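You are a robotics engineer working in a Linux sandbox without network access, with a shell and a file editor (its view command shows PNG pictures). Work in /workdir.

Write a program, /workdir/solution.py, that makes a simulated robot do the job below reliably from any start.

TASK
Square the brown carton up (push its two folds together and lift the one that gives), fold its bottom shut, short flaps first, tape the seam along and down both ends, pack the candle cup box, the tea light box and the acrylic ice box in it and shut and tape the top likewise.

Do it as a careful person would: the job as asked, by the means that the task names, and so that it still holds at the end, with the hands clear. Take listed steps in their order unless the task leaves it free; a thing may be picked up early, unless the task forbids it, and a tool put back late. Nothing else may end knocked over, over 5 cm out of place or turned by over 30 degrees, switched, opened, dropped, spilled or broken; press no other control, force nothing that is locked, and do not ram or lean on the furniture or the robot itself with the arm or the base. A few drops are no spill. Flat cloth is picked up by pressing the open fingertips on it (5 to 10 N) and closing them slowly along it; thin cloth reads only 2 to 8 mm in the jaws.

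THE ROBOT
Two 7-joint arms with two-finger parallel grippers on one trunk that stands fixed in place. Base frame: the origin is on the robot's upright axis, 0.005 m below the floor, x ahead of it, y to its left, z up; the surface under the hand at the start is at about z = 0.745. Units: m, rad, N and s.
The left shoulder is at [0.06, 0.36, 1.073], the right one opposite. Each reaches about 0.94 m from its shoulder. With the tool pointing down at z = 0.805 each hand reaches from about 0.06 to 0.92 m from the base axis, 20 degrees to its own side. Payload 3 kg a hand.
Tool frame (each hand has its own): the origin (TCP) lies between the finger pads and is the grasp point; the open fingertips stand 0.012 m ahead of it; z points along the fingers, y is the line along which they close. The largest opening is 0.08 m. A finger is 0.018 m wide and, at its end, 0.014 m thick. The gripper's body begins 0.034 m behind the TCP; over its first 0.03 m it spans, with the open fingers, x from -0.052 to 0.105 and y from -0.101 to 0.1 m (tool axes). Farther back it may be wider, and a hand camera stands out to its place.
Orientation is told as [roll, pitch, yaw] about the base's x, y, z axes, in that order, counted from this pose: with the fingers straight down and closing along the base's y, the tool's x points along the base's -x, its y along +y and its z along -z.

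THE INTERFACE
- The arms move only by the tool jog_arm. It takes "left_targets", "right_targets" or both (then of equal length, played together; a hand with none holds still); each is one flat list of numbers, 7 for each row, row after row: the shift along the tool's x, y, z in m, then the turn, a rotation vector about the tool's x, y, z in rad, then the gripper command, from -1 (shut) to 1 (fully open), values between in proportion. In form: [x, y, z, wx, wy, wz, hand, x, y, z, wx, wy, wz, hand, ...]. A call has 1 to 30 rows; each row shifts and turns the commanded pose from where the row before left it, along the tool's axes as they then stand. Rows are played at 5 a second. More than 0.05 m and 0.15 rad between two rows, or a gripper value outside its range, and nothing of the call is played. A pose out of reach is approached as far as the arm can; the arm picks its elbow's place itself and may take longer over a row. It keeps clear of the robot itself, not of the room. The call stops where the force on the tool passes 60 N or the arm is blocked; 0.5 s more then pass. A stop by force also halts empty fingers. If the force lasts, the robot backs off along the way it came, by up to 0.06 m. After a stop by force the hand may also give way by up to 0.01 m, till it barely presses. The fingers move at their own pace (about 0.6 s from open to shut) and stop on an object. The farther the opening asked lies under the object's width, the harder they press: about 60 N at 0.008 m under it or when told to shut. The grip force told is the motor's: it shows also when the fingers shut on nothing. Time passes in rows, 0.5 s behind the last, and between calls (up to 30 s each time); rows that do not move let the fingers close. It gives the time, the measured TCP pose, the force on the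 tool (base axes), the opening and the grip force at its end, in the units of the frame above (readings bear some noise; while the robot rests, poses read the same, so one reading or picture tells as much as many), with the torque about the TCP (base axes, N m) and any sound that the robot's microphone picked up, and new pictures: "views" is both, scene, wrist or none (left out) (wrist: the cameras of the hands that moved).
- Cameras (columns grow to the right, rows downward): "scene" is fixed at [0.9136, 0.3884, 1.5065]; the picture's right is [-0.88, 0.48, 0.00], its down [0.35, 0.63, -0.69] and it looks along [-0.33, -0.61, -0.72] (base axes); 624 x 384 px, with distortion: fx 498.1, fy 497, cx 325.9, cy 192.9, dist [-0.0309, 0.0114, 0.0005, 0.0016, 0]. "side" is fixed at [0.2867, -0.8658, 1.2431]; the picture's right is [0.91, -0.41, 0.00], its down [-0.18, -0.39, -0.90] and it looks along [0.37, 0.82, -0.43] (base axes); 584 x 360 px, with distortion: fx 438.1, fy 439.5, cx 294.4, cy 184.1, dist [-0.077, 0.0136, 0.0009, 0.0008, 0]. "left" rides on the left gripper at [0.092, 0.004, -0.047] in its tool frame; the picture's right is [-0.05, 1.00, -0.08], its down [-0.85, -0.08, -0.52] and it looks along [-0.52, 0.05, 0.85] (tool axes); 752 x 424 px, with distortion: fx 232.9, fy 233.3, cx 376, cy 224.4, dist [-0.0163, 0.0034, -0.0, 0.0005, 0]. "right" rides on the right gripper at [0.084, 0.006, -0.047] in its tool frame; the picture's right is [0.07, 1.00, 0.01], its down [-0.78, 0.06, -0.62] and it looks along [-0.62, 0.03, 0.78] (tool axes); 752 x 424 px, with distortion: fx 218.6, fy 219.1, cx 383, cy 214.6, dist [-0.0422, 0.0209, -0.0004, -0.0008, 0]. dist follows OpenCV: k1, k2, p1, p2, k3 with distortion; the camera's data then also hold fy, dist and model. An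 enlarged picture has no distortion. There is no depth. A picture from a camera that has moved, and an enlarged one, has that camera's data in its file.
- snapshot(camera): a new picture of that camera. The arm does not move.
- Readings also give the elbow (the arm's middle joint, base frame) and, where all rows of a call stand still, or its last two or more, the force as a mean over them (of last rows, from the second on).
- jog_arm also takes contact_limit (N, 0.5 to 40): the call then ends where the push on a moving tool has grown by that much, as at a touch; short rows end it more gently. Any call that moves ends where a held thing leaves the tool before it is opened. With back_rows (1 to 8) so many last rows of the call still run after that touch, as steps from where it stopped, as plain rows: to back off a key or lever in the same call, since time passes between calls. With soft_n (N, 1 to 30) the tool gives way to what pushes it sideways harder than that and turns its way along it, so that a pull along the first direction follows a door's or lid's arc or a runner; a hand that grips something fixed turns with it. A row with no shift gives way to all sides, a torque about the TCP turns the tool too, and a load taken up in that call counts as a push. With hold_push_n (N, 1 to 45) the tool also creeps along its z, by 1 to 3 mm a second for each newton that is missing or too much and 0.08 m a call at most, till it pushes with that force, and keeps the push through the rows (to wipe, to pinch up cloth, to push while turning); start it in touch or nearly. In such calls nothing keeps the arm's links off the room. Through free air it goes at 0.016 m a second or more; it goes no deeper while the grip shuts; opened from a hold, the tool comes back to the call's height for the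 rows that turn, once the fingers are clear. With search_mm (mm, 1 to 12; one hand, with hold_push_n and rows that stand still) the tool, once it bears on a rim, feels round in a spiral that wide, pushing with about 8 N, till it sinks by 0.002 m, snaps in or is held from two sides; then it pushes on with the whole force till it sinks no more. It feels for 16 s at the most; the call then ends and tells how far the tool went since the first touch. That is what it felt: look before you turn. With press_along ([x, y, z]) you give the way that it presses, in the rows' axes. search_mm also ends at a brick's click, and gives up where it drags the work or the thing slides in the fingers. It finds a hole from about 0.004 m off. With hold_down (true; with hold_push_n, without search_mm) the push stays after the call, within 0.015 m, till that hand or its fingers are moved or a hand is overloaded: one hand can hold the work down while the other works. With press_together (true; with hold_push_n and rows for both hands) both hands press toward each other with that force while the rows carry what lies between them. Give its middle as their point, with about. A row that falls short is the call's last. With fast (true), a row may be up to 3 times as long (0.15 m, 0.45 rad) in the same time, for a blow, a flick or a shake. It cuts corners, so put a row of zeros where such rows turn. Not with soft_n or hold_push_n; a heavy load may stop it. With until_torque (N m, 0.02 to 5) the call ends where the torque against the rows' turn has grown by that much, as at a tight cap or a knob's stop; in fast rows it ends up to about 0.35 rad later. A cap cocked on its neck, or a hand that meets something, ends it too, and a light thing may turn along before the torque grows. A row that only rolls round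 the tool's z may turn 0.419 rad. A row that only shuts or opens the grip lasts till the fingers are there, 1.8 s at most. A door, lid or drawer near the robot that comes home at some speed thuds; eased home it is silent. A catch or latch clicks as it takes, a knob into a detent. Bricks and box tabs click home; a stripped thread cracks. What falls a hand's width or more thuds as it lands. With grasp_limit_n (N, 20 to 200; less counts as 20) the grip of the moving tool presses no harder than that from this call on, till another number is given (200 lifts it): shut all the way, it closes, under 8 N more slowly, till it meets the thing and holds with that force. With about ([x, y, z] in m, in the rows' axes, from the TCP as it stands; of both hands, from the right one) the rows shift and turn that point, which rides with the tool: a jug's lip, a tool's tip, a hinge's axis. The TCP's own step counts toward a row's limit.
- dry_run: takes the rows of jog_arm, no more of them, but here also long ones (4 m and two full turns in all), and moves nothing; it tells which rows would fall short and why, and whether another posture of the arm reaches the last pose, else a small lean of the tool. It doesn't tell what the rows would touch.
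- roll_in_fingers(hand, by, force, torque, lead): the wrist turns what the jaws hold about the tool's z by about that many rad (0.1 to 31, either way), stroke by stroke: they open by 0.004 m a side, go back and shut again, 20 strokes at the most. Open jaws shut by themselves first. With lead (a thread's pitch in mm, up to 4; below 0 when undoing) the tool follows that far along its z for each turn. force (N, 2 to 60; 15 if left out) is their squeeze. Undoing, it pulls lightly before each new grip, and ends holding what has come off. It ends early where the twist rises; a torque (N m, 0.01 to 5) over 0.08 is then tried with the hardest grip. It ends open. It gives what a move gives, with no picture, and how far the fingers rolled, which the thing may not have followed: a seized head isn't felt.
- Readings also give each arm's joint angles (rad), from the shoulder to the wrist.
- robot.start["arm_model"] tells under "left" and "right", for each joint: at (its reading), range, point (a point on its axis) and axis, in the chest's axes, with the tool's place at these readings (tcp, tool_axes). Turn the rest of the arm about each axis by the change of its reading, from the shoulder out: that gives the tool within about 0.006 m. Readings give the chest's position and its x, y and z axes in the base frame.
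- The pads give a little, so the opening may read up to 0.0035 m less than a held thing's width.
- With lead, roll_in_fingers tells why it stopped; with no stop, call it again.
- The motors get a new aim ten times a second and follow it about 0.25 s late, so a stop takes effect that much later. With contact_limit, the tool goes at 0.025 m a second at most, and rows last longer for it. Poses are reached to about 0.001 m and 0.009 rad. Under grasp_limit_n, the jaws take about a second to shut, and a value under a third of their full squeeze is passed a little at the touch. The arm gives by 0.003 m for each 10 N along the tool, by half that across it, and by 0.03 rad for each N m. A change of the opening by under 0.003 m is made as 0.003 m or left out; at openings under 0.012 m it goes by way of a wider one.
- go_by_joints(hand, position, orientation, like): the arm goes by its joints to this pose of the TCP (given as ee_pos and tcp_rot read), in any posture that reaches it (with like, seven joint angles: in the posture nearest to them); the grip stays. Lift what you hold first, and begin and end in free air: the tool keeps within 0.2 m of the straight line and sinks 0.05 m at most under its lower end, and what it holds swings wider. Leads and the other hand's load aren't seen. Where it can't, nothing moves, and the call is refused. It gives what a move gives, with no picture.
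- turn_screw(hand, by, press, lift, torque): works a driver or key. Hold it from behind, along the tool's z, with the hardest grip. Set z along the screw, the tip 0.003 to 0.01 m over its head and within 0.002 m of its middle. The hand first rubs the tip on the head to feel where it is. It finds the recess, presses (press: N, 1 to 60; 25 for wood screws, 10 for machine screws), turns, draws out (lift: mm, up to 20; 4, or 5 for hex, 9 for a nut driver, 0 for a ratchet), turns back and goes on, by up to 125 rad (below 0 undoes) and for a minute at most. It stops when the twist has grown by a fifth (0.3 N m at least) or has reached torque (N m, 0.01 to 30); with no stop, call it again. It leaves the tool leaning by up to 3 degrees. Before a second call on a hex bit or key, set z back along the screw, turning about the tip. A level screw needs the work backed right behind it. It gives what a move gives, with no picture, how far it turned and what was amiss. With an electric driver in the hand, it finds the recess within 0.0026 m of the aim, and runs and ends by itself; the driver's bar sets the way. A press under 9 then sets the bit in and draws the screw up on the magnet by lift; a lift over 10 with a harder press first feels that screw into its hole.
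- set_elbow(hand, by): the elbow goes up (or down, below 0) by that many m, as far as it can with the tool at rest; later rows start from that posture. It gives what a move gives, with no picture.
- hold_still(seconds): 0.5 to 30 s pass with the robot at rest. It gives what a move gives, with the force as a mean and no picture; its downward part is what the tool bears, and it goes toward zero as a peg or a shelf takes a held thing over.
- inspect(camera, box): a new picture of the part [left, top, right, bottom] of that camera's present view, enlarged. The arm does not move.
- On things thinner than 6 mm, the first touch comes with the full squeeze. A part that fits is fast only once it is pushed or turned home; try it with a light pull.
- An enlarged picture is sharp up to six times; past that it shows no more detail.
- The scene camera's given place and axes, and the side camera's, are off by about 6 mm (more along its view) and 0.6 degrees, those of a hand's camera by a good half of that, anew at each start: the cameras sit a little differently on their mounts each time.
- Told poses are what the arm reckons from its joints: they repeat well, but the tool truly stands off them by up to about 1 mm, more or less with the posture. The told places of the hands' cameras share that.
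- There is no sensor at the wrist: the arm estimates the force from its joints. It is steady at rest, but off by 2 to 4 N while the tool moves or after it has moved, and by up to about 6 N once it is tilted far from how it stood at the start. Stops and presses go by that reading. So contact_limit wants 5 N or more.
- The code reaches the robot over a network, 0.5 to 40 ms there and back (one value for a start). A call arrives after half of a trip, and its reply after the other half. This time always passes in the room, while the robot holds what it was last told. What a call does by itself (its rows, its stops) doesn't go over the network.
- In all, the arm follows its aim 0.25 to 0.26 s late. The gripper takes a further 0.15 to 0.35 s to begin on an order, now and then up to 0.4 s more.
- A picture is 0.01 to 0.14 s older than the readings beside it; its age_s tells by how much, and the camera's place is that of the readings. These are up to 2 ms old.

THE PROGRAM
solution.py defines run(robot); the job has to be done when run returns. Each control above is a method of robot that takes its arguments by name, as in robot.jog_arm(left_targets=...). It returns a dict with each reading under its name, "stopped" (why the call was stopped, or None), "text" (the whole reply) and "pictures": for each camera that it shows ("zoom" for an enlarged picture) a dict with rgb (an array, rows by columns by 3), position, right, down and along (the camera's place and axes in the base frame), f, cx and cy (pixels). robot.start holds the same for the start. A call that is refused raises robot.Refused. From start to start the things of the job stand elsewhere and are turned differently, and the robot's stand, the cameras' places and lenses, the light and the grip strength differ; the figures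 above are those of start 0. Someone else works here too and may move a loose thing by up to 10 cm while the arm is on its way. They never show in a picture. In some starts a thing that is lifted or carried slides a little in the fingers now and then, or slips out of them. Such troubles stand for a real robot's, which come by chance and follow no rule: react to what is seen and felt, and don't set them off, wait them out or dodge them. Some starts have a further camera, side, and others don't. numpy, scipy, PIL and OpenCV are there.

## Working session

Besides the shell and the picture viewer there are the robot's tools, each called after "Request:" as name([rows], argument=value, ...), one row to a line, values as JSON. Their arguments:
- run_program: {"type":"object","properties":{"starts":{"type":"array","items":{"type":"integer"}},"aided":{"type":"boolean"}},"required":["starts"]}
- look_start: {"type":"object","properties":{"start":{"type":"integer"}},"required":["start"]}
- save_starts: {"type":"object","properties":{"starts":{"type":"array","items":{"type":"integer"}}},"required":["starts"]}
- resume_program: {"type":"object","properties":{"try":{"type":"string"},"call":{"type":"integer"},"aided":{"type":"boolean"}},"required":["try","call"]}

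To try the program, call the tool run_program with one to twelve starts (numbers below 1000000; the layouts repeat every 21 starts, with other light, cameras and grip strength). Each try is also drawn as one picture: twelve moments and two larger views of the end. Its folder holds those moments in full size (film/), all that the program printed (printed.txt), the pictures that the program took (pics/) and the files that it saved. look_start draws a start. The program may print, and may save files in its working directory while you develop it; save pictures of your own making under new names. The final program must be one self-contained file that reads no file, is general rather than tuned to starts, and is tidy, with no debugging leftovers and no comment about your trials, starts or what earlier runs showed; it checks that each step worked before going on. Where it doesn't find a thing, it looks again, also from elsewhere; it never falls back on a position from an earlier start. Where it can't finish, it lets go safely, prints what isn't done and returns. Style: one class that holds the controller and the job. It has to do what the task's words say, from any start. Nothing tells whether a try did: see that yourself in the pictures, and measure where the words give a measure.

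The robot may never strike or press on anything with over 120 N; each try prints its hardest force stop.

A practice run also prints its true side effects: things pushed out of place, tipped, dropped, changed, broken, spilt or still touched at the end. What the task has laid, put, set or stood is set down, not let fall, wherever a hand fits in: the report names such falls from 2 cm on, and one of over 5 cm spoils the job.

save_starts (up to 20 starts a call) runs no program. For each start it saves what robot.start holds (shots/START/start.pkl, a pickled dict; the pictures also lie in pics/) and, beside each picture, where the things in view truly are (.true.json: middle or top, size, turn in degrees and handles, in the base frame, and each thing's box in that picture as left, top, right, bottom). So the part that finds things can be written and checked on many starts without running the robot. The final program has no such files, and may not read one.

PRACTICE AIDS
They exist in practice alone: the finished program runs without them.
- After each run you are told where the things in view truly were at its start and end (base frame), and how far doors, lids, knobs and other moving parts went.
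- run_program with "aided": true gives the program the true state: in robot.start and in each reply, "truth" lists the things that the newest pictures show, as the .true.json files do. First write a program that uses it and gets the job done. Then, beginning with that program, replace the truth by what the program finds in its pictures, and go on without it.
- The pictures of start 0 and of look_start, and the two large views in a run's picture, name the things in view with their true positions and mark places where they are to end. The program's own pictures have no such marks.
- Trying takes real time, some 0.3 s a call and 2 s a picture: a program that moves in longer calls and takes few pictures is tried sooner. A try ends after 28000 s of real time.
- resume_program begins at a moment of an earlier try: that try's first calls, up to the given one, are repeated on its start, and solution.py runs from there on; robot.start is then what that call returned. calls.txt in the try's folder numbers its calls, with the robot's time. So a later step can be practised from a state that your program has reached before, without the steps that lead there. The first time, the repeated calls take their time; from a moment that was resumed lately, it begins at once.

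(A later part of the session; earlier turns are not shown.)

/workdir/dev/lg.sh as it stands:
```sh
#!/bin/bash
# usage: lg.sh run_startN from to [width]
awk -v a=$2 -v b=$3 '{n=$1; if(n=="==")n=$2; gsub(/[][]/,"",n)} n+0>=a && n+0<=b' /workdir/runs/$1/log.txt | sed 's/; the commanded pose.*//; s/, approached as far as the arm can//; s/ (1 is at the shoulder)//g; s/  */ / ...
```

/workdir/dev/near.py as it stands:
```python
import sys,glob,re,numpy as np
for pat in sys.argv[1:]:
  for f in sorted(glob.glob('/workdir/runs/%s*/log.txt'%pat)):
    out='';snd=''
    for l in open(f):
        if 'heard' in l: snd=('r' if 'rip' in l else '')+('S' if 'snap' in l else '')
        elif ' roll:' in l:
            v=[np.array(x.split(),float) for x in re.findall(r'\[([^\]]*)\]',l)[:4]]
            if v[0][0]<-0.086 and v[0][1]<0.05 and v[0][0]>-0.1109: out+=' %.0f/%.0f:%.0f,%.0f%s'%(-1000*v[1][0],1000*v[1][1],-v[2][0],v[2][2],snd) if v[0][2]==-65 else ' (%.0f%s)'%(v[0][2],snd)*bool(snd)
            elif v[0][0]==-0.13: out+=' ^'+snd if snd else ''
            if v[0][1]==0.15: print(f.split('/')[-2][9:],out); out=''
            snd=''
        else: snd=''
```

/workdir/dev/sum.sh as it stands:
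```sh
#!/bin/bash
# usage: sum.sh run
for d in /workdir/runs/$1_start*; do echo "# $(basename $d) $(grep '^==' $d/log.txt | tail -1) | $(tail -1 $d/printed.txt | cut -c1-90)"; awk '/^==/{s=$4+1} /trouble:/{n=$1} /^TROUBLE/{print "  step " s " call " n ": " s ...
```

Request:
run_program(starts=[150,154,155,156,157,158,159,160,161,162,163,164])

```text
start 150: the program ran to its end; ended at 1354 s after 502 calls; force stops 0; side effects: none; picture: runs/131_start150/film.png
truly, at the start (base frame, m): brown carton middle [0.666, -0.001, 0.737], turned -74.0 degrees; candle cup box middle [0.448, 0.035, 0.756], turned -32.0 degrees; brown carton inside top [0.623, -0.014, 0.806], turned -74.0 degrees; tea light box middle [0.461, 0.11, 0.754], turned -38.0 degrees; acrylic ice box middle [0.575, 0.15, 0.755], turned -140.0 degrees; brown carton right bottom flap middle [0.634, -0.18, 0.739], turned to -0.0 degrees (shut 90.0, open 0.0); brown carton back bottom flap middle [0.622, -0.155, 0.746], turned to 0.0 degrees (shut 90.0, open 0.0); brown carton right wall middle [0.712, -0.157, 0.739], turned to 2.0 degrees (shut 90.0, open 0.0); brown carton back wall middle [0.704, -0.131, 0.746], turned to 178.0 degrees (shut 90.0, open 0.0); brown carton right top flap middle [0.79, -0.134, 0.739], turned to -0.0 degrees (shut 90.0, open 0.0); red tape gun middle [0.831, -0.341, 0.764], turned 7.0 degrees; brown carton back top flap middle [0.785, -0.106, 0.746], turned to 0.0 degrees (shut 90.0, open 0.0); brown carton left bottom flap middle [0.58, 0.002, 0.743], turned to 0.0 degrees (shut 90.0, open 0.0); brown carton front bottom flap middle [0.584, -0.025, 0.737], turned to 0.0 degrees (shut 90.0, open 0.0); brown carton left wall middle [0.658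, 0.025, 0.743], turned to 2.0 degrees (shut 90.0, open 0.0); brown carton left top flap middle [0.736, 0.048, 0.743], turned to 0.0 degrees (shut 90.0, open 0.0)
truly, at the end (base frame, m): brown carton middle [0.563, -0.089, 0.788], turned -180.0 degrees; candle cup box middle [0.602, -0.023, 0.763], turned 91.0 degrees; brown carton inside top [0.563, -0.019, 0.743], turned -180.0 degrees; tea light box middle [0.522, -0.023, 0.761], turned 89.0 degrees; acrylic ice box middle [0.585, -0.029, 0.804], turned -89.0 degrees; door lever middle [0.745, 0.785, 1.016], turned to -0.0 degrees (shut 0.0, open 40.0)
truly, parts that move: brown carton right bottom flap turns from 90 (shut) to 0 (open) degrees: -0 at the start, -26.8 to 114 on the way, 89.7 at the end; brown carton back bottom flap turns from 90 (shut) to 0 (open) degrees: 0 at the start, -24.8 to 90.3 on the way, 90 at the end; brown carton right wall turns from 90 (shut) to 0 (open) degrees: 2 at the start, 2 to 134.3 on the way, 88.9 at the end; brown carton back wall turns from 90 (shut) to 0 (open) degrees: 178 at the start, 45.7 to 178 on the way, 91.1 at the end; brown carton right top flap turns from 90 (shut) to 0 (open) degrees: -0 at the start, -54.4 to 93.4 on the way, 90 at the end; brown carton back top flap turns from 90 (shut) to 0 (open) degrees: 0 at the start, -53.5 to 90.3 on the way, 90.3 at the end; brown carton left bottom flap turns from 90 (shut) to 0 (open) degrees: 0 at the start, -23.2 to 118 on the way, 89.7 at the end; brown carton front bottom flap turns from 90 (shut) to 0 (open) degrees: 0 at the start, -0.2 to 90.4 on the way, 90 at the end
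The carton is packed, shut and taped.

start 154: the program ran to its end; ended at 1559 s after 581 calls; force stops 0; side effects: none; picture: runs/131_start154/film.png
truly, at the start (base frame, m): brown carton middle [0.714, -0.282, 0.748], turned -66.0 degrees; candle cup box middle [0.505, -0.096, 0.767], turned 165.0 degrees; brown carton inside top [0.673, -0.299, 0.817], turned -66.0 degrees; tea light box middle [0.653, -0.095, 0.765], turned -59.0 degrees; acrylic ice box middle [0.788, -0.052, 0.766], turned 101.0 degrees; brown carton left bottom flap middle [0.628, -0.289, 0.754], turned to 0.0 degrees (shut 90.0, open 0.0); brown carton front bottom flap middle [0.636, -0.316, 0.748], turned to 0.0 degrees (shut 90.0, open 0.0); brown carton back bottom flap middle [0.689, -0.439, 0.757], turned to 0.0 degrees (shut 90.0, open 0.0); brown carton right bottom flap middle [0.704, -0.463, 0.751], turned to -0.0 degrees (shut 90.0, open 0.0); brown carton left wall middle [0.703, -0.256, 0.754], turned to 2.0 degrees (shut 90.0, open 0.0); brown carton back wall middle [0.767, -0.405, 0.757], turned to 178.0 degrees (shut 90.0, open 0.0); brown carton right wall middle [0.778, -0.431, 0.751], turned to 2.0 degrees (shut 90.0, open 0.0); brown carton left top flap middle [0.777, -0.224, 0.754], turned to 0.0 degrees (shut 90.0, open 0.0)
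truly, at the end (base frame, m): brown carton middle [0.629, -0.198, 0.799], turned -180.0 degrees; candle cup box middle [0.672, -0.135, 0.774], turned 89.0 degrees; tea light box middle [0.585, -0.135, 0.772], turned 90.0 degrees; acrylic ice box middle [0.769, -0.079, 0.766], turned 99.0 degrees
truly, parts that move: brown carton left bottom flap turns from 90 (shut) to 0 (open) degrees: 0 at the start, -25.6 to 115.9 on the way, 89.7 at the end; brown carton front bottom flap turns from 90 (shut) to 0 (open) degrees: 0 at the start, -0.4 to 90.4 on the way, 90 at the end; brown carton back bottom flap turns from 90 (shut) to 0 (open) degrees: 0 at the start, -23.7 to 90.3 on the way, 90 at the end; brown carton right bottom flap turns from 90 (shut) to 0 (open) degrees: -0 at the start, -23.8 to 117.6 on the way, 89.7 at the end; brown carton left wall turns from 90 (shut) to 0 (open) degrees: 2 at the start, 2 to 135 on the way, 87.2 at the end; brown carton back wall turns from 90 (shut) to 0 (open) degrees: 178 at the start, 45 to 178 on the way, 92.8 at the end; brown carton right wall turns from 90 (shut) to 0 (open) degrees: 2 at the start, 2 to 135 on the way, 87.2 at the end; brown carton left top flap turns from 90 (shut) to 0 (open) degrees: 0 at the start, -55.1 to 91 on the way, 89.8 at the end
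The carton is packed, shut and taped.

start 155: the program ran to its end; ended at 1436 s after 531 calls; force stops 0; side effects: none; picture: runs/131_start155/film.png
truly, at the start (base frame, m): brown carton middle [0.636, -0.215, 0.737], turned -44.0 degrees; candle cup box middle [0.482, -0.029, 0.756], turned -85.0 degrees; brown carton inside top [0.605, -0.247, 0.806], turned -44.0 degrees; tea light box middle [0.668, 0.028, 0.754], turned 157.0 degrees; acrylic ice box middle [0.658, 0.187, 0.755], turned -68.0 degrees; brown carton left bottom flap middle [0.56, -0.254, 0.743], turned to 0.0 degrees (shut 90.0, open 0.0); brown carton front bottom flap middle [0.577, -0.276, 0.737], turned to 0.0 degrees (shut 90.0, open 0.0); brown carton back bottom flap middle [0.674, -0.37, 0.745], turned to 0.0 degrees (shut 90.0, open 0.0); brown carton right bottom flap middle [0.697, -0.386, 0.739], turned to -0.0 degrees (shut 90.0, open 0.0); brown carton left wall middle [0.616, -0.196, 0.743], turned to 2.0 degrees (shut 90.0, open 0.0); leaflet middle [0.952, 0.088, 0.867], turned -39.0 degrees; brown carton back wall middle [0.733, -0.309, 0.745], turned to 178.0 degrees (shut 90.0, open 0.0); brown carton right wall middle [0.753, -0.328, 0.739], turned to 2.0 degrees (shut 90.0, open 0.0); brown carton left top flap middle [0.673, -0.137, 0.743], turned to 0.0 degrees (shut 90.0, open 0.0); brown carton front top flap middle [0.695, -0.154, 0.737], turned to 0.0 degrees (shut 90.0, open 0.0); brown carton back top flap middle [0.792, -0.247, 0.745], turned to 0.0 degrees (shut 90.0, open 0.0)
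truly, at the end (base frame, m): brown carton middle [0.531, -0.068, 0.787], turned -179.0 degrees; candle cup box middle [0.571, 0.001, 0.763], turned -89.0 degrees; brown carton inside top [0.53, 0.001, 0.743], turned -179.0 degrees; tea light box middle [0.49, 0.0, 0.761], turned -89.0 degrees; acrylic ice box middle [0.556, 0.002, 0.804], turned -87.0 degrees; door lever middle [0.725, 0.751, 1.015], turned to -0.0 degrees (shut 0.0, open 40.0); door middle [0.523, 0.957, 0.994], turned to 0.0 degrees (shut 0.0, open 100.0)
truly, parts that move: brown carton left bottom flap turns from 90 (shut) to 0 (open) degrees: 0 at the start, -23.8 to 115.6 on the way, 89.7 at the end; brown carton front bottom flap turns from 90 (shut) to 0 (open) degrees: 0 at the start, -0.4 to 90.4 on the way, 90 at the end; brown carton back bottom flap turns from 90 (shut) to 0 (open) degrees: 0 at the start, -34.2 to 90.4 on the way, 90 at the end; brown carton right bottom flap turns from 90 (shut) to 0 (open) degrees: -0 at the start, -25.1 to 114.1 on the way, 89.7 at the end; brown carton left wall turns from 90 (shut) to 0 (open) degrees: 2 at the start, 2 to 135 on the way, 89.9 at the end; brown carton back wall turns from 90 (shut) to 0 (open) degrees: 178 at the start, 45 to 178 on the way, 90.1 at the end; brown carton right wall turns from 90 (shut) to 0 (open) degrees: 2 at the start, 2 to 135 on the way, 89.9 at the end; brown carton left top flap turns from 90 (shut) to 0 (open) degrees: 0 at the start, -54.1 to 90.3 on the way, 89.9 at the end
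The carton is packed, shut and taped.

start 156: the program ran to its end; ended at 808 s after 219 calls; force stops 0; side effects: none; picture: runs/131_start156/film.png
truly, at the start (base frame, m): brown carton middle [0.708, -0.217, 0.737], turned -78.0 degrees; candle cup box middle [0.46, -0.111, 0.756], turned 132.0 degrees; brown carton inside top [0.665, -0.226, 0.806], turned -78.0 degrees; tea light box middle [0.517, -0.03, 0.754], turned -67.0 degrees; acrylic ice box middle [0.641, 0.012, 0.755], turned -65.0 degrees; brown carton back bottom flap middle [0.652, -0.366, 0.745], turned to 0.0 degrees (shut 90.0, open 0.0); brown carton front bottom flap middle [0.625, -0.234, 0.737], turned to 0.0 degrees (shut 90.0, open 0.0); brown carton right bottom flap middle [0.661, -0.392, 0.739], turned to -0.0 degrees (shut 90.0, open 0.0); brown carton left bottom flap middle [0.623, -0.206, 0.743], turned to 0.0 degrees (shut 90.0, open 0.0); brown carton back wall middle [0.735, -0.349, 0.745], turned to 178.0 degrees (shut 90.0, open 0.0); brown carton right wall middle [0.741, -0.376, 0.739], turned to 2.0 degrees (shut 90.0, open 0.0); brown carton left wall middle [0.703, -0.19, 0.743], turned to 2.0 degrees (shut 90.0, open 0.0); leaflet middle [0.935, 0.012, 0.868], turned -41.0 degrees; brown carton back top flap middle [0.819, -0.332, 0.745], turned to 0.0 degrees (shut 90.0, open 0.0); brown carton right top flap middle [0.82, -0.36, 0.739], turned to -0.0 degrees (shut 90.0, open 0.0); brown carton left top flap middle [0.782, -0.173, 0.743], turned to 0.0 degrees (shut 90.0, open 0.0)
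truly, at the end (base frame, m): brown carton middle [0.575, -0.109, 0.737], turned -48.0 degrees; candle cup box middle [0.834, -0.625, 0.756], turned 132.0 degrees; brown carton inside top [0.542, -0.139, 0.806], turned -48.0 degrees; tea light box middle [0.636, 0.134, 0.754], turned -158.0 degrees; acrylic ice box middle [0.389, -0.033, 0.755], turned -3.0 degrees; door lever middle [0.885, 0.616, 1.016], turned to -0.0 degrees (shut 0.0, open 40.0)
truly, parts that move: brown carton back bottom flap turns from 90 (shut) to 0 (open) degrees: 0 at the start, 0 to 0 on the way, 0 at the end; brown carton front bottom flap turns from 90 (shut) to 0 (open) degrees: 0 at the start, 0 to 0 on the way, 0 at the end; brown carton right bottom flap turns from 90 (shut) to 0 (open) degrees: -0 at the start, -0 to -0 on the way, 0 at the end; brown carton left bottom flap turns from 90 (shut) to 0 (open) degrees: 0 at the start, 0 to 0 on the way, 0 at the end; brown carton back wall turns from 90 (shut) to 0 (open) degrees: 178 at the start, 178 to 178 on the way, 178 at the end; brown carton right wall turns from 90 (shut) to 0 (open) degrees: 2 at the start, 2 to 2 on the way, 2 at the end; brown carton left wall turns from 90 (shut) to 0 (open) degrees: 2 at the start, 2 to 2 on the way, 2 at the end; brown carton back top flap turns from 90 (shut) to 0 (open) degrees: 0 at the start, 0 to 0 on the way, 0 at the end
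Stopped (the carton stays flat). Not done: squaring the carton up, and all that follows it.

start 157: the program ran to its end; ended at 1431 s after 523 calls; force stops 0; side effects: none; picture: runs/131_start157/film.png
truly, at the start (base frame, m): brown carton middle [0.656, 0.088, 0.733], turned 64.0 degrees; candle cup box middle [0.524, 0.375, 0.752], turned -117.0 degrees; brown carton inside top [0.696, 0.068, 0.802], turned 64.0 degrees; tea light box middle [0.417, 0.244, 0.75], turned -151.0 degrees; acrylic ice box middle [0.386, 0.137, 0.751], turned -33.0 degrees; brown carton left bottom flap middle [0.717, 0.027, 0.739], turned to 0.0 degrees (shut 90.0, open 0.0); brown carton left wall middle [0.644, 0.063, 0.739], turned to 2.0 degrees (shut 90.0, open 0.0); brown carton front bottom flap middle [0.733, 0.05, 0.733], turned to 0.0 degrees (shut 90.0, open 0.0); brown carton back top flap middle [0.639, 0.247, 0.742], turned to 0.0 degrees (shut 90.0, open 0.0); brown carton left top flap middle [0.571, 0.099, 0.739], turned to 0.0 degrees (shut 90.0, open 0.0); brown carton front top flap middle [0.58, 0.125, 0.733], turned to 0.0 degrees (shut 90.0, open 0.0); red tape gun middle [0.919, -0.004, 0.76], turned 67.0 degrees; brown carton back wall middle [0.716, 0.209, 0.742], turned to 178.0 degrees (shut 90.0, open 0.0); brown carton back bottom flap middle [0.792, 0.172, 0.742], turned to 0.0 degrees (shut 90.0, open 0.0); brown carton right bottom flap middle [0.801, 0.198, 0.735], turned to -0.0 degrees (shut 90.0, open 0.0); leaflet middle [0.924, 0.389, 0.864], turned -19.0 degrees
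truly, at the end (base frame, m): brown carton middle [0.484, 0.225, 0.784], turned 10.0 degrees; candle cup box middle [0.542, 0.164, 0.759], turned 102.0 degrees; brown carton inside top [0.496, 0.157, 0.739], turned 10.0 degrees; tea light box middle [0.459, 0.146, 0.757], turned 101.0 degrees; acrylic ice box middle [0.523, 0.16, 0.8], turned -79.0 degrees; brown carton front top flap middle [0.49, 0.191, 0.834], turned to 90.4 degrees (shut 90.0, open 0.0); brown carton left top flap middle [0.437, 0.147, 0.83], turned to 90.0 degrees (shut 90.0, open 0.0); door lever middle [0.469, 0.965, 1.012], turned to -0.0 degrees (shut 0.0, open 40.0)
truly, parts that move: brown carton left bottom flap turns from 90 (shut) to 0 (open) degrees: 0 at the start, -24.5 to 116.3 on the way, 89.7 at the end; brown carton left wall turns from 90 (shut) to 0 (open) degrees: 2 at the start, 2 to 134.7 on the way, 88.3 at the end; brown carton front bottom flap turns from 90 (shut) to 0 (open) degrees: 0 at the start, -2.1 to 90.3 on the way, 90 at the end; brown carton back top flap turns from 90 (shut) to 0 (open) degrees: 0 at the start, -54.4 to 90.3 on the way, 90.3 at the end; brown carton left top flap turns from 90 (shut) to 0 (open) degrees: 0 at the start, -54.1 to 91.2 on the way, 90 at the end; brown carton front top flap turns from 90 (shut) to 0 (open) degrees: 0 at the start, -53.6 to 90.4 on the way, 90.4 at the end; brown carton back wall turns from 90 (shut) to 0 (open) degrees: 178 at the start, 45.3 to 178 on the way, 91.7 at the end; brown carton back bottom flap turns from 90 (shut) to 0 (open) degrees: 0 at the start, -28.4 to 90.4 on the way, 90 at the end
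The carton is packed, shut and taped.

start 158: the program ran to its end; ended at 1390 s after 522 calls; force stops 0; side effects: none; picture: runs/131_start158/film.png
truly, at the start (base frame, m): brown carton middle [0.671, -0.113, 0.742], turned -52.0 degrees; candle cup box middle [0.545, 0.049, 0.761], turned 116.0 degrees; brown carton inside top [0.636, -0.141, 0.811], turned -52.0 degrees; tea light box middle [0.427, 0.02, 0.759], turned -131.0 degrees; acrylic ice box middle [0.681, 0.115, 0.76], turned -74.0 degrees; brown carton left bottom flap middle [0.591, -0.142, 0.748], turned to 0.0 degrees (shut 90.0, open 0.0); brown carton front bottom flap middle [0.605, -0.166, 0.742], turned to 0.0 degrees (shut 90.0, open 0.0); brown carton back bottom flap middle [0.689, -0.272, 0.751], turned to 0.0 degrees (shut 90.0, open 0.0); brown carton right bottom flap middle [0.709, -0.291, 0.744], turned to -0.0 degrees (shut 90.0, open 0.0); brown carton left wall middle [0.654, -0.092, 0.748], turned to 2.0 degrees (shut 90.0, open 0.0); brown carton back wall middle [0.755, -0.219, 0.751], turned to 178.0 degrees (shut 90.0, open 0.0); brown carton right wall middle [0.773, -0.241, 0.744], turned to 2.0 degrees (shut 90.0, open 0.0); brown carton left top flap middle [0.718, -0.041, 0.748], turned to 0.0 degrees (shut 90.0, open 0.0); brown carton front top flap middle [0.738, -0.061, 0.742], turned to 0.0 degrees (shut 90.0, open 0.0); brown carton back top flap middle [0.822, -0.166, 0.751], turned to 0.0 degrees (shut 90.0, open 0.0); brown carton right top flap middle [0.836, -0.19, 0.744], turned to -0.0 degrees (shut 90.0, open 0.0)
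truly, at the end (base frame, m): brown carton middle [0.561, -0.088, 0.793], turned -180.0 degrees; candle cup box middle [0.602, -0.017, 0.768], turned -89.0 degrees; brown carton inside top [0.561, -0.019, 0.748], turned -180.0 degrees; tea light box middle [0.52, -0.02, 0.766], turned -88.0 degrees; acrylic ice box middle [0.584, -0.018, 0.809], turned -88.0 degrees; door lever middle [0.803, 0.75, 1.021], turned to -0.0 degrees (shut 0.0, open 40.0)
truly, parts that move: brown carton left bottom flap turns from 90 (shut) to 0 (open) degrees: 0 at the start, -23.7 to 113.5 on the way, 89.7 at the end; brown carton front bottom flap turns from 90 (shut) to 0 (open) degrees: 0 at the start, 0 to 90.4 on the way, 90 at the end; brown carton back bottom flap turns from 90 (shut) to 0 (open) degrees: 0 at the start, -16.2 to 90.4 on the way, 90 at the end; brown carton right bottom flap turns from 90 (shut) to 0 (open) degrees: -0 at the start, -26.5 to 117.8 on the way, 89.7 at the end; brown carton left wall turns from 90 (shut) to 0 (open) degrees: 2 at the start, 2 to 135 on the way, 89.3 at the end; brown carton back wall turns from 90 (shut) to 0 (open) degrees: 178 at the start, 45 to 178 on the way, 90.7 at the end; brown carton right wall turns from 90 (shut) to 0 (open) degrees: 2 at the start, 2 to 135 on the way, 89.3 at the end; brown carton left top flap turns from 90 (shut) to 0 (open) degrees: 0 at the start, -53.8 to 93.2 on the way, 89.8 at the end
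The carton is packed, shut and taped.

start 159: the program ran to its end; ended at 1511 s after 555 calls; force stops 0; side effects: none; picture: runs/131_start159/film.png
truly, at the start (base frame, m): brown carton middle [0.694, -0.22, 0.746], turned -44.0 degrees; candle cup box middle [0.433, -0.109, 0.765], turned 149.0 degrees; brown carton inside top [0.663, -0.252, 0.815], turned -44.0 degrees; tea light box middle [0.492, 0.027, 0.763], turned 38.0 degrees; acrylic ice box middle [0.564, -0.039, 0.764], turned -26.0 degrees; brown carton left bottom flap middle [0.618, -0.259, 0.752], turned to 0.0 degrees (shut 90.0, open 0.0); brown carton front bottom flap middle [0.635, -0.281, 0.746], turned to 0.0 degrees (shut 90.0, open 0.0); brown carton back bottom flap middle [0.731, -0.375, 0.755], turned to 0.0 degrees (shut 90.0, open 0.0); brown carton left wall middle [0.674, -0.201, 0.752], turned to 2.0 degrees (shut 90.0, open 0.0); brown carton right bottom flap middle [0.753, -0.392, 0.748], turned to -0.0 degrees (shut 90.0, open 0.0); brown carton back wall middle [0.791, -0.314, 0.755], turned to 178.0 degrees (shut 90.0, open 0.0); brown carton left top flap middle [0.731, -0.143, 0.752], turned to 0.0 degrees (shut 90.0, open 0.0); brown carton right wall middle [0.81, -0.334, 0.748], turned to 2.0 degrees (shut 90.0, open 0.0); brown carton front top flap middle [0.754, -0.159, 0.746], turned to 0.0 degrees (shut 90.0, open 0.0)
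truly, at the end (base frame, m): brown carton middle [0.596, -0.103, 0.797], turned -180.0 degrees; candle cup box middle [0.639, -0.041, 0.772], turned -89.0 degrees; brown carton inside top [0.596, -0.034, 0.752], turned -180.0 degrees; tea light box middle [0.556, -0.038, 0.77], turned -89.0 degrees; acrylic ice box middle [0.621, -0.047, 0.813], turned -89.0 degrees; door lever middle [0.812, 0.642, 1.025], turned to -0.0 degrees (shut 0.0, open 40.0); door middle [0.647, 0.879, 1.003], turned to 0.0 degrees (shut 0.0, open 100.0)
truly, parts that move: brown carton left bottom flap turns from 90 (shut) to 0 (open) degrees: 0 at the start, -25.9 to 112.5 on the way, 89.7 at the end; brown carton front bottom flap turns from 90 (shut) to 0 (open) degrees: 0 at the start, -0.4 to 90.4 on the way, 90 at the end; brown carton back bottom flap turns from 90 (shut) to 0 (open) degrees: 0 at the start, -20.7 to 90.3 on the way, 90 at the end; brown carton left wall turns from 90 (shut) to 0 (open) degrees: 2 at the start, 2 to 135 on the way, 89.7 at the end; brown carton right bottom flap turns from 90 (shut) to 0 (open) degrees: -0 at the start, -23.7 to 116 on the way, 89.7 at the end; brown carton back wall turns from 90 (shut) to 0 (open) degrees: 178 at the start, 45 to 178 on the way, 90.3 at the end; brown carton left top flap turns from 90 (shut) to 0 (open) degrees: 0 at the start, -54.1 to 93.7 on the way, 89.9 at the end; brown carton right wall turns from 90 (shut) to 0 (open) degrees: 2 at the start, 2 to 135 on the way, 89.7 at the end
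The carton is packed, shut and taped.

start 160: the program ran to its end; ended at 1408 s after 522 calls; force stops 0; side effects: none; picture: runs/131_start160/film.png
truly, at the start (base frame, m): brown carton middle [0.564, -0.093, 0.742], turned -14.0 degrees; candle cup box middle [0.702, 0.075, 0.762], turned 83.0 degrees; brown carton inside top [0.553, -0.136, 0.812], turned -14.0 degrees; tea light box middle [0.631, 0.121, 0.76], turned -104.0 degrees; acrylic ice box middle [0.488, 0.17, 0.761], turned 55.0 degrees; brown carton left top flap middle [0.557, -0.007, 0.749], turned to 0.0 degrees (shut 90.0, open 0.0); brown carton front top flap middle [0.585, -0.01, 0.742], turned to 0.0 degrees (shut 90.0, open 0.0); brown carton left bottom flap middle [0.517, -0.165, 0.749], turned to 0.0 degrees (shut 90.0, open 0.0); red tape gun middle [0.541, -0.353, 0.77], turned 57.0 degrees; brown carton front bottom flap middle [0.543, -0.175, 0.742], turned to 0.0 degrees (shut 90.0, open 0.0); brown carton left wall middle [0.537, -0.086, 0.749], turned to 2.0 degrees (shut 90.0, open 0.0); brown carton back bottom flap middle [0.674, -0.209, 0.751], turned to 0.0 degrees (shut 90.0, open 0.0); brown carton back top flap middle [0.716, -0.044, 0.751], turned to 0.0 degrees (shut 90.0, open 0.0); brown carton back wall middle [0.695, -0.126, 0.751], turned to 178.0 degrees (shut 90.0, open 0.0)
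truly, at the end (base frame, m): brown carton middle [0.611, -0.088, 0.793], turned 180.0 degrees; candle cup box middle [0.648, -0.024, 0.769], turned -88.0 degrees; brown carton inside top [0.612, -0.019, 0.748], turned 180.0 degrees; tea light box middle [0.572, -0.021, 0.767], turned -89.0 degrees; acrylic ice box middle [0.633, -0.023, 0.81], turned -90.0 degrees; red tape gun middle [0.543, -0.352, 0.77], turned 57.0 degrees
truly, parts that move: brown carton left top flap turns from 90 (shut) to 0 (open) degrees: 0 at the start, -54 to 90.9 on the way, 89.8 at the end; brown carton front top flap turns from 90 (shut) to 0 (open) degrees: 0 at the start, -53.3 to 90 on the way, 90 at the end; brown carton left bottom flap turns from 90 (shut) to 0 (open) degrees: 0 at the start, -23.2 to 115.8 on the way, 89.7 at the end; brown carton front bottom flap turns from 90 (shut) to 0 (open) degrees: 0 at the start, -0.4 to 90.4 on the way, 90 at the end; brown carton left wall turns from 90 (shut) to 0 (open) degrees: 2 at the start, 2 to 135 on the way, 88.2 at the end; brown carton back bottom flap turns from 90 (shut) to 0 (open) degrees: 0 at the start, -13.2 to 90.3 on the way, 90 at the end; brown carton back top flap turns from 90 (shut) to 0 (open) degrees: 0 at the start, -53.3 to 90.2 on the way, 90.2 at the end; brown carton back wall turns from 90 (shut) to 0 (open) degrees: 178 at the start, 45 to 178 on the way, 91.8 at the end
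The carton is packed, shut and taped.

start 161: the program ran to its end; ended at 1359 s after 510 calls; force stops 0; side effects: none; picture: runs/131_start161/film.png
truly, at the start (base frame, m): brown carton middle [0.459, -0.099, 0.744], turned -120.0 degrees; candle cup box middle [0.45, 0.085, 0.764], turned 69.0 degrees; brown carton inside top [0.42, -0.077, 0.814], turned -120.0 degrees; tea light box middle [0.356, 0.135, 0.762], turned -171.0 degrees; acrylic ice box middle [0.643, 0.102, 0.763], turned -143.0 degrees; red tape gun middle [0.474, -0.435, 0.772], turned 13.0 degrees; brown carton back top flap middle [0.464, -0.259, 0.753], turned to 0.0 degrees (shut 90.0, open 0.0); brown carton right top flap middle [0.446, -0.281, 0.747], turned to -0.0 degrees (shut 90.0, open 0.0); brown carton back wall middle [0.39, -0.216, 0.753], turned to 178.0 degrees (shut 90.0, open 0.0); brown carton front top flap middle [0.532, -0.143, 0.744], turned to 0.0 degrees (shut 90.0, open 0.0); brown carton right wall middle [0.376, -0.24, 0.747], turned to 2.0 degrees (shut 90.0, open 0.0); brown carton left top flap middle [0.543, -0.117, 0.751], turned to 0.0 degrees (shut 90.0, open 0.0); leaflet middle [0.835, -0.234, 0.875], turned -74.0 degrees; brown carton left wall middle [0.473, -0.076, 0.751], turned to 2.0 degrees (shut 90.0, open 0.0); brown carton left bottom flap middle [0.403, -0.034, 0.751], turned to 0.0 degrees (shut 90.0, open 0.0); brown carton back bottom flap middle [0.317, -0.173, 0.753], turned to 0.0 degrees (shut 90.0, open 0.0)
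truly, at the end (base frame, m): brown carton middle [0.496, -0.006, 0.795], turned -170.0 degrees; candle cup box middle [0.523, 0.069, 0.771], turned 100.0 degrees; brown carton inside top [0.484, 0.062, 0.75], turned -170.0 degrees; tea light box middle [0.445, 0.054, 0.769], turned 100.0 degrees; acrylic ice box middle [0.505, 0.067, 0.812], turned 100.0 degrees; red tape gun middle [0.475, -0.437, 0.772], turned 14.0 degrees
truly, parts that move: brown carton back top flap turns from 90 (shut) to 0 (open) degrees: 0 at the start, -54.5 to 90.4 on the way, 90.4 at the end; brown carton right top flap turns from 90 (shut) to 0 (open) degrees: -0 at the start, -54.3 to 91.6 on the way, 90 at the end; brown carton back wall turns from 90 (shut) to 0 (open) degrees: 178 at the start, 45 to 178 on the way, 90.2 at the end; brown carton front top flap turns from 90 (shut) to 0 (open) degrees: 0 at the start, -53.7 to 90.3 on the way, 90.3 at the end; brown carton right wall turns from 90 (shut) to 0 (open) degrees: 2 at the start, 2 to 135 on the way, 89.8 at the end; brown carton left top flap turns from 90 (shut) to 0 (open) degrees: 0 at the start, -54.4 to 96.6 on the way, 90 at the end; brown carton left wall turns from 90 (shut) to 0 (open) degrees: 2 at the start, 2 to 135 on the way, 89.8 at the end; brown carton left bottom flap turns from 90 (shut) to 0 (open) degrees: 0 at the start, -26.9 to 120 on the way, 89.7 at the end
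The carton is packed, shut and taped.

start 162: the program ran to its end; ended at 1192 s after 435 calls; force stops 0; side effects: none; picture: runs/131_start162/film.png
truly, at the start (base frame, m): brown carton middle [0.671, -0.304, 0.746], turned -30.0 degrees; candle cup box middle [0.533, -0.148, 0.765], turned 15.0 degrees; brown carton inside top [0.649, -0.342, 0.815], turned -30.0 degrees; tea light box middle [0.604, 0.04, 0.763], turned -58.0 degrees; acrylic ice box middle [0.772, -0.041, 0.764], turned 49.0 degrees; brown carton left bottom flap middle [0.607, -0.36, 0.752], turned to 0.0 degrees (shut 90.0, open 0.0); brown carton front bottom flap middle [0.629, -0.377, 0.746], turned to 0.0 degrees (shut 90.0, open 0.0); brown carton left top flap middle [0.688, -0.22, 0.752], turned to 0.0 degrees (shut 90.0, open 0.0); brown carton left wall middle [0.647, -0.29, 0.752], turned to 2.0 degrees (shut 90.0, open 0.0); brown carton front top flap middle [0.714, -0.23, 0.746], turned to 0.0 degrees (shut 90.0, open 0.0); brown carton back bottom flap middle [0.746, -0.445, 0.755], turned to 0.0 degrees (shut 90.0, open 0.0)
truly, at the end (base frame, m): brown carton middle [0.62, -0.08, 0.797], turned -80.0 degrees; candle cup box middle [0.55, -0.051, 0.772], turned -169.0 degrees; brown carton inside top [0.552, -0.092, 0.752], turned -80.0 degrees; tea light box middle [0.558, -0.132, 0.77], turned -170.0 degrees; acrylic ice box middle [0.698, -0.035, 0.764], turned 46.0 degrees; door middle [0.687, 0.851, 1.003], turned to 0.0 degrees (shut 0.0, open 100.0); door lever middle [0.852, 0.614, 1.025], turned to -0.0 degrees (shut 0.0, open 40.0)
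truly, parts that move: brown carton left bottom flap turns from 90 (shut) to 0 (open) degrees: 0 at the start, -24.8 to 115.8 on the way, 89.8 at the end; brown carton front bottom flap turns from 90 (shut) to 0 (open) degrees: 0 at the start, -0.3 to 90.4 on the way, 90.2 at the end; brown carton left top flap turns from 90 (shut) to 0 (open) degrees: 0 at the start, -55.2 to 0 on the way, -50.8 at the end; brown carton left wall turns from 90 (shut) to 0 (open) degrees: 2 at the start, 2 to 135 on the way, 89.5 at the end; brown carton front top flap turns from 90 (shut) to 0 (open) degrees: 0 at the start, -53.7 to 3 on the way, -50.3 at the end; brown carton back bottom flap turns from 90 (shut) to 0 (open) degrees: 0 at the start, -16.9 to 90.3 on the way, 90.2 at the end; brown carton back wall turns from 90 (shut) to 0 (open) degrees: 178 at the start, 45 to 178 on the way, 90.5 at the end; brown carton back top flap turns from 90 (shut) to 0 (open) degrees: 0 at the start, -54.2 to 2.4 on the way, -37.7 at the end
Stopped (the acrylic ice box is not to be seen). Not done: packing the acrylic ice box, and all that follows it.

start 163: the program ran to its end; ended at 1078 s after 364 calls; force stops 0; side effects: none; picture: runs/131_start163/film.png
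truly, at the start (base frame, m): brown carton middle [0.633, -0.108, 0.739], turned -49.0 degrees; candle cup box middle [0.797, 0.009, 0.758], turned 81.0 degrees; brown carton inside top [0.599, -0.137, 0.808], turned -49.0 degrees; tea light box middle [0.603, 0.132, 0.756], turned 58.0 degrees; acrylic ice box middle [0.516, 0.178, 0.757], turned 110.0 degrees; brown carton front bottom flap middle [0.568, -0.163, 0.739], turned to 0.0 degrees (shut 90.0, open 0.0); brown carton back bottom flap middle [0.656, -0.266, 0.747], turned to 0.0 degrees (shut 90.0, open 0.0); brown carton left bottom flap middle [0.553, -0.14, 0.745], turned to 0.0 degrees (shut 90.0, open 0.0); brown carton right bottom flap middle [0.677, -0.284, 0.741], turned to -0.0 degrees (shut 90.0, open 0.0); brown carton left top flap middle [0.676, -0.034, 0.745], turned to 0.0 degrees (shut 90.0, open 0.0); brown carton left wall middle [0.615, -0.087, 0.745], turned to 2.0 degrees (shut 90.0, open 0.0); brown carton front top flap middle [0.697, -0.053, 0.739], turned to 0.0 degrees (shut 90.0, open 0.0); brown carton back wall middle [0.72, -0.21, 0.747], turned to 178.0 degrees (shut 90.0, open 0.0); red tape gun middle [0.688, -0.446, 0.766], turned -41.0 degrees; brown carton right wall middle [0.739, -0.231, 0.741], turned to 2.0 degrees (shut 90.0, open 0.0); brown carton back top flap middle [0.785, -0.155, 0.747], turned to 0.0 degrees (shut 90.0, open 0.0)
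truly, at the end (base frame, m): brown carton middle [0.676, 0.028, 0.789], turned -80.0 degrees; candle cup box middle [0.863, -0.02, 0.758], turned 80.0 degrees; brown carton inside top [0.607, 0.016, 0.745], turned -80.0 degrees; tea light box middle [0.799, 0.178, 0.756], turned 28.0 degrees; acrylic ice box middle [0.47, -0.422, 0.757], turned 50.0 degrees; red tape gun middle [0.686, -0.445, 0.766], turned -41.0 degrees
truly, parts that move: brown carton front bottom flap turns from 90 (shut) to 0 (open) degrees: 0 at the start, -0.6 to 90.4 on the way, 90.2 at the end; brown carton back bottom flap turns from 90 (shut) to 0 (open) degrees: 0 at the start, -27.8 to 90.3 on the way, 90.2 at the end; brown carton left bottom flap turns from 90 (shut) to 0 (open) degrees: 0 at the start, -26.2 to 113.5 on the way, 89.9 at the end; brown carton right bottom flap turns from 90 (shut) to 0 (open) degrees: -0 at the start, -23.8 to 116 on the way, 89.9 at the end; brown carton left top flap turns from 90 (shut) to 0 (open) degrees: 0 at the start, -53.6 to 0 on the way, -50.9 at the end; brown carton left wall turns from 90 (shut) to 0 (open) degrees: 2 at the start, 2 to 133.9 on the way, 88.3 at the end; brown carton front top flap turns from 90 (shut) to 0 (open) degrees: 0 at the start, -53.9 to 3.7 on the way, -50.5 at the end; brown carton back wall turns from 90 (shut) to 0 (open) degrees: 178 at the start, 46.1 to 178 on the way, 91.7 at the end
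Stopped (the fingers met something beside the candle cup box). Not done: packing the candle cup box, and all that follows it.

start 164: the program ran to its end; ended at 1342 s after 475 calls; force stops 0; side effects: none; picture: runs/131_start164/film.png
truly, at the start (base frame, m): brown carton middle [0.54, -0.169, 0.732], turned -156.0 degrees; candle cup box middle [0.588, 0.131, 0.752], turned -18.0 degrees; brown carton inside top [0.522, -0.129, 0.802], turned -156.0 degrees; tea light box middle [0.403, 0.076, 0.75], turned 114.0 degrees; acrylic ice box middle [0.646, 0.025, 0.751], turned 23.0 degrees; red tape gun middle [0.491, -0.492, 0.76], turned 54.0 degrees; leaflet middle [0.832, -0.343, 0.863], turned -99.0 degrees; brown carton left top flap middle [0.598, -0.233, 0.739], turned to 0.0 degrees (shut 90.0, open 0.0); brown carton front top flap middle [0.574, -0.247, 0.732], turned to 0.0 degrees (shut 90.0, open 0.0); brown carton back top flap middle [0.451, -0.302, 0.741], turned to 0.0 degrees (shut 90.0, open 0.0); brown carton right top flap middle [0.424, -0.309, 0.735], turned to -0.0 degrees (shut 90.0, open 0.0); brown carton left wall middle [0.565, -0.158, 0.739], turned to 2.0 degrees (shut 90.0, open 0.0); brown carton back wall middle [0.416, -0.224, 0.741], turned to 178.0 degrees (shut 90.0, open 0.0); brown carton right wall middle [0.391, -0.235, 0.735], turned to 2.0 degrees (shut 90.0, open 0.0); brown carton left bottom flap middle [0.532, -0.084, 0.739], turned to 0.0 degrees (shut 90.0, open 0.0); brown carton front bottom flap middle [0.506, -0.092, 0.732], turned to 0.0 degrees (shut 90.0, open 0.0)
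truly, at the end (base frame, m): brown carton middle [0.56, 0.085, 0.783], turned 0.0 degrees; candle cup box middle [0.602, 0.013, 0.759], turned 90.0 degrees; brown carton inside top [0.56, 0.016, 0.738], turned 0.0 degrees; tea light box middle [0.52, 0.015, 0.757], turned 90.0 degrees; acrylic ice box middle [0.586, 0.015, 0.8], turned -90.0 degrees; red tape gun middle [0.493, -0.549, 0.776], turned 74.0 degrees
truly, parts that move: brown carton left top flap turns from 90 (shut) to 0 (open) degrees: 0 at the start, -56.1 to 95 on the way, 86.5 at the end; brown carton front top flap turns from 90 (shut) to 0 (open) degrees: 0 at the start, -55.1 to 84.5 on the way, 38.9 at the end; brown carton back top flap turns from 90 (shut) to 0 (open) degrees: 0 at the start, -54.4 to 90 on the way, 45.6 at the end; brown carton right top flap turns from 90 (shut) to 0 (open) degrees: -0 at the start, -54 to 94.6 on the way, 87 at the end; brown carton left wall turns from 90 (shut) to 0 (open) degrees: 2 at the start, 2 to 134.8 on the way, 89 at the end; brown carton back wall turns from 90 (shut) to 0 (open) degrees: 178 at the start, 45.2 to 178 on the way, 91 at the end; brown carton right wall turns from 90 (shut) to 0 (open) degrees: 2 at the start, 2 to 134.8 on the way, 89 at the end; brown carton left bottom flap turns from 90 (shut) to 0 (open) degrees: 0 at the start, -24.7 to 115.4 on the way, 89.7 at the end
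Stopped (the tape gun is not to be seen). Not done: taping the top, and all that follows it.
```

```bash
cd /workdir; dev/sum.sh 131; python3 dev/near.py 131 | cut -c1-170
```

```text
# 131_start150 == 502 step 31 home t=1354 | The carton is packed, shut and taped.
# 131_start154 == 581 step 31 home t=1559 | The carton is packed, shut and taped.
  step 8 call 150: shut_on_flaps < trap_short_flaps a flap is not in the fingers
# 131_start155 == 531 step 31 home t=1436 | The carton is packed, shut and taped.
# 131_start156 == 75 step 2 make_room_to_open t=231 | Stopped (the carton stays flat). Not done: squaring the carton up, and all that follows it
  step 2 call 51: approach < take < bring < clear_away < make_room < make_room_to_open the acrylic ice box has been moved
  step 3 call 99: open_up the carton stays flat
  step 3 call 128: open_up the carton stays flat
  step 3 call 157: open_up the carton stays flat
  step 3 call 186: open_up the carton stays flat
  step 3 call 216: open_up the carton stays flat
# 131_start157 == 523 step 31 home t=1431 | The carton is packed, shut and taped.
# 131_start158 == 522 step 31 home t=1390 | The carton is packed, shut and taped.
  step 12 call 180: home < swing_gun < lay_strip < tape stopped in row 4 (right hand): the held thing left the tool; the commanded pose is now the measured one
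# 131_start159 == 555 step 31 home t=1511 | The carton is packed, shut and taped.
  step 22 call 375: follow < travel < look_from < approach < set_in < pack stopped in row 4 (left hand): the held thing left the tool; the commanded pose is now the measured one
# 131_start160 == 522 step 31 home t=1408 | The carton is packed, shut and taped.
# 131_start161 == 510 step 31 home t=1358 | The carton is packed, shut and taped.
  step 12 call 236: home < swing_gun < lay_strip < tape stopped in row 15 (right hand): the held thing left the tool; the commanded pose is now the measured one
# 131_start162 == 378 step 21 find_carton t=1050 | Stopped (the acrylic ice box is not to be seen). Not done: packing the acrylic ice box, an
  step 22 call 384: approach < take < set_in < pack the acrylic ice box has been moved
  step 22 call 396: find < clear_away < set_in < pack the acrylic ice box is not to be seen
  step 22 call 408: find < clear_away < set_in < pack the acrylic ice box is not to be seen
  step 22 call 420: find < clear_away < set_in < pack the acrylic ice box is not to be seen
  step 22 call 432: find < clear_away < set_in < pack the acrylic ice box is not to be seen
# 131_start163 == 304 step 17 splay t=877 | Stopped (the fingers met something beside the candle cup box). Not done: packing the candl
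  step 2 call 18: approach < take < bring < clear_away < make_room < make_room_to_open the candle cup box has been moved
  step 2 call 30: tow < slide < bring < clear_away < make_room < make_room_to_open the fingers met something beside the candle cup box
  step 18 call 312: tow < slide < bring < clear_away < set_in < pack the fingers met something beside the candle cup box
  step 18 call 325: tow < slide < bring < clear_away < set_in < pack the fingers met something beside the candle cup box
  step 18 call 338: tow < slide < bring < clear_away < set_in < pack the fingers met something beside the candle cup box
  step 18 call 350: tow < slide < bring < clear_away < set_in < pack the fingers met something beside the candle cup box
  step 18 call 361: tow < slide < bring < clear_away < set_in < pack the fingers met something beside the candle cup box
# 131_start164 == 414 step 28 fold_last_flap t=1159 | Stopped (the tape gun is not to be seen). Not done: taping the top, and all that follows i
  step 29 call 424: home < swing_gun < lay_strip < tape stopped in row 4 (right hand): the held thing left the tool; the commanded pose is now the measured one
  step 29 call 436: find < clear_away < ready_gun < lay_strip < tape the tape gun is not to be seen
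  step 29 call 448: find < clear_away < ready_gun < lay_strip < tape the tape gun is not to be seen
  step 29 call 460: find < clear_away < ready_gun < lay_strip < tape the tape gun is not to be seen
  step 29 call 472: find < clear_away < ready_gun < lay_strip < tape the tape gun is not to be seen
150  109/34:1,-7r 109/30:9,-5r 108/17:7,-7 108/3:9,-6r 108/1:7,-8 (-42S)
150  108/33:3,-9r 107/29:7,-4r 106/16:8,-6 106/3:6,-6r 107/-1:6,-7 (-42S)
154  109/31:-1,-4r 108/28:3,-2 107/14:4,-2 106/1:4,0r 106/-2:5,0 (-42S)
154  108/33:-1,-2 107/32:2,-3r 106/28:2,-2r 106/16:3,-2 106/2:5,-2r 105/-1:5,-2 (-54rS) ^S
155  107/31:2,-4 104/31:8,-2r 104/27:10,-2 104/14:12,3 105/1:11,1r 105/-2:10,0 (-42S)
155  107/33:1,-6 105/32:2,-4 105/32:9,0r 105/29:9,0r 105/15:7,-0 105/2:7,-0r 104/-1:8,-1 (-42S)
157  108/34:1,-2 104/34:2,-3 103/34:6,-2r 102/30:7,-2r 102/16:7,-2 102/3:8,-2r 102/0:9,-1 (-42S)
157  108/32:-0,-4 104/32:2,-5 102/31:6,-3r 102/28:7,-3r 102/14:6,-2 101/2:8,-3r 101/-1:7,-3 (-42S)
158  109/32:2,-6 108/30:6,-6r 107/28:6,-5 107/14:6,-6 106/1:7,-6r 106/-1:7,-6 (-42S)
158  107/33:0,-8 105/30:4,-7r 104/27:6,-6r 104/14:6,-4 104/1:7,-4r 103/-1:8,-4 (-42S)
159  108/33:0,-4 106/32:5,-3r 106/28:5,-3r 105/16:6,-2 105/3:7,-2r 105/-1:8,-2 (-42S)
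159  107/32:0,-4 104/30:3,-2r 103/26:7,-2r 103/13:6,-2 102/1:8,-2r 102/-2:9,-1 (-54rS) ^S
160  108/34:1,-3 106/33:4,-2r 104/30:5,-2r 104/16:6,-1 103/3:5,-1r 103/0:5,-2 (-42S)
160  109/34:-1,-3 108/33:3,-1r 107/30:3,-2r 107/16:4,-2 106/3:6,-2r 106/2:5,-2 (-42S)
161  108/35:1,-3 105/33:2,-3 104/32:6,-2r 103/30:7,-2r 102/16:7,-3 102/3:6,-2r 101/0:7,-3 (-42S)
161  108/34:1,-4 104/34:1,-4r 103/29:4,-3r 102/16:5,-2 102/3:6,-2r 102/-0:8,-1 (-42S)
162  109/33:1,-3 107/33:4,-2r 106/30:6,-0r 106/16:6,-1 106/3:6,-0r 106/0:6,0 (-42S)
163  106/32:-1,-6 106/31:6,-4r 105/28:6,-2r 105/14:3,-3 106/2:4,-2r 105/-0:5,-2 (-42S)
164  108/33:-2,-1 104/32:0,-1 102/32:3,0r 101/28:6,2r 100/14:6,1 100/1:5,2r 100/-2:6,2 (-42S)
```

```bash
cd /workdir; grep "^==" runs/131_start154/log.txt | sed -n 17,24p; dev/lg.sh 131_start154 440 470 170 | tail -14; echo; dev/lg.sh 131_start162 376 397 170; echo; dev/lg.sh 131_start156 75 128 200
```

```text
== 319 step 17 splay t=927
== 338 step 18 pack t=971
== 340 step 19 find_carton t=978
== 376 step 20 pack t=1063
== 378 step 21 find_carton t=1068
== 410 step 22 pack t=1136
== 412 step 23 find_carton t=1141
== 424 step 24 restore_carton t=1166
445 handed over: L[ 0.2 1.7 -2.8] R[-0.5 1.1 3.9] | 
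450 found: carton at [ 0.624 -0.13 0.8 ] -268.4 ang 93.1 support 0.50
450 carton: at [ 0.624 -0.13 0.8 ] -268.7 ang 93.1 folds [ 85. -37. 85. 43.] || 
== 450 step 26 trap_short_flaps t=1248
453 approach: carton at [ 0.624 -0.13 0.8 ] -268.7 ang 93.1 | there at [ 0.623 -0.129 0.8 ] -269.3 ang 91.5 | gain 0.00 support 0.48
463 found: carton at [ 0.626 -0.131 0.8 ] -358.9 ang 92.6 support 0.56
463 carton: at [ 0.626 -0.131 0.8 ] -358.9 ang 92.6 folds [ 85. -35. 85. 41.] || 
== 463 step 27 swivel t=1279
465 approach: carton at [ 0.626 -0.131 0.8 ] -358.9 ang 92.6 | there at [ 0.626 -0.131 0.8 ] -359.5 ang 92.2 | gain -0.00 support 0.47
466 braced: L[ 0.8 1.1 -3.8] R[ 3. -0.4 6.6] | 
468 pushed: L[0.2 2.3 4.6] R[ 2.8 -1.3 7.1] | 

== 376 step 20 pack t=1044
378 found: carton at [ 0.552 -0.093 0.797] -259.6 ang 90.8 support 0.50
378 carton: at [ 0.552 -0.093 0.797] -259.6 ang 90.8 folds [-49. -38. -51. -48.] || 
== 378 step 21 find_carton t=1050
381 found: acrylic ice box at [ 0.772 -0.042 0.764] 47.9 support 0.87
384 approach: acrylic ice box at [ 0.772 -0.042 0.764] 47.9 | there at [ 0.765 -0.042 0.764] 48.9 | gain 0.69 support 0.13
384 trouble: L[ 0.9 0.9 -0.1] R[ 1.3 -0.7 1.1] | 
389 found: carton at [ 0.552 -0.093 0.797] -259.8 ang 90.7 support 0.51
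389 carton: at [ 0.552 -0.093 0.797] -259.7 ang 90.7 folds [-49. -38. -51. -48.] || 
392 found: acrylic ice box at [0.961 0.061 0.764] 94.3 support 0.23
394 found: acrylic ice box at [ 0.716 -0.037 0.764] 99.1 support 0.33
396 found: acrylic ice box at [ 0.698 -0.036 0.764] 49.0 support 0.44
396 trouble: L[ 0.6 1.6 -0.6] R[ 0.1 -0.8 -0.4] | 

== 75 step 2 make_room_to_open t=231
77 found: carton at [ 0.707 -0.216 0.745] -78.4 ang 2.0 support 0.45
80 approach: carton at [ 0.707 -0.216 0.745] -78.4 ang 2.0 | there at [ 0.708 -0.218 0.745] -78.6 ang 2.0 | gain 0.01 support 0.34
 [82] ['stopped in row 8 (right hand']
83 slid: 0.0759 L[-0.2 -1.9 -0.5] R[ 3.5 -2.5 13. ] | 
86 found: carton at [ 0.582 -0.121 0.745] -48.8 ang 2.0 support 0.45
88 approach: carton at [ 0.582 -0.121 0.745] -48.8 ang 2.0 | there at [ 0.586 -0.12 0.745] -50.0 ang 2.0 | gain 0.00 support 0.30
94 opened: L[-1.7 -0.7 -1.3] R[ 4.6 -0.3 -0.2] | 
99 found: carton at [ 0.572 -0.109 0.745] -48.9 ang 2.6 support 0.46
99 trouble: L[-2.3 -1.1 -0.7] R[0.9 0.3 2.6] | 
104 found: carton at [ 0.572 -0.108 0.745] -48.9 ang 2.6 support 0.45
106 found: carton at [ 0.571 -0.108 0.745] -48.8 ang 2.7 support 0.45
109 approach: carton at [ 0.571 -0.108 0.745] -48.8 ang 2.7 | there at [ 0.577 -0.11 0.745] -49.2 ang 2.0 | gain 0.00 support 0.40
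 [111] ['stopped in row 8 (right hand']
112 slid: 0.1195 L[-0.4 -1.2 -0.3] R[ 0.2 1.8 13.2] | 
115 found: carton at [ 0.582 -0.117 0.745] -49.0 ang 2.6 support 0.46
117 approach: carton at [ 0.582 -0.117 0.745] -49.0 ang 2.6 | there at [ 0.586 -0.114 0.745] -48.9 ang 1.2 | gain -0.00 support 0.31
123 opened: L[-0.6 -0.6 2.9] R[ 0.8 -3.4 -0.5] | 
128 found: carton at [ 0.569 -0.1 0.745] -48.6 ang 2.5 support 0.46
128 trouble: L[-1.3 -1.5 -0.2] R[ 0.6 -0.7 0.2] | 
```

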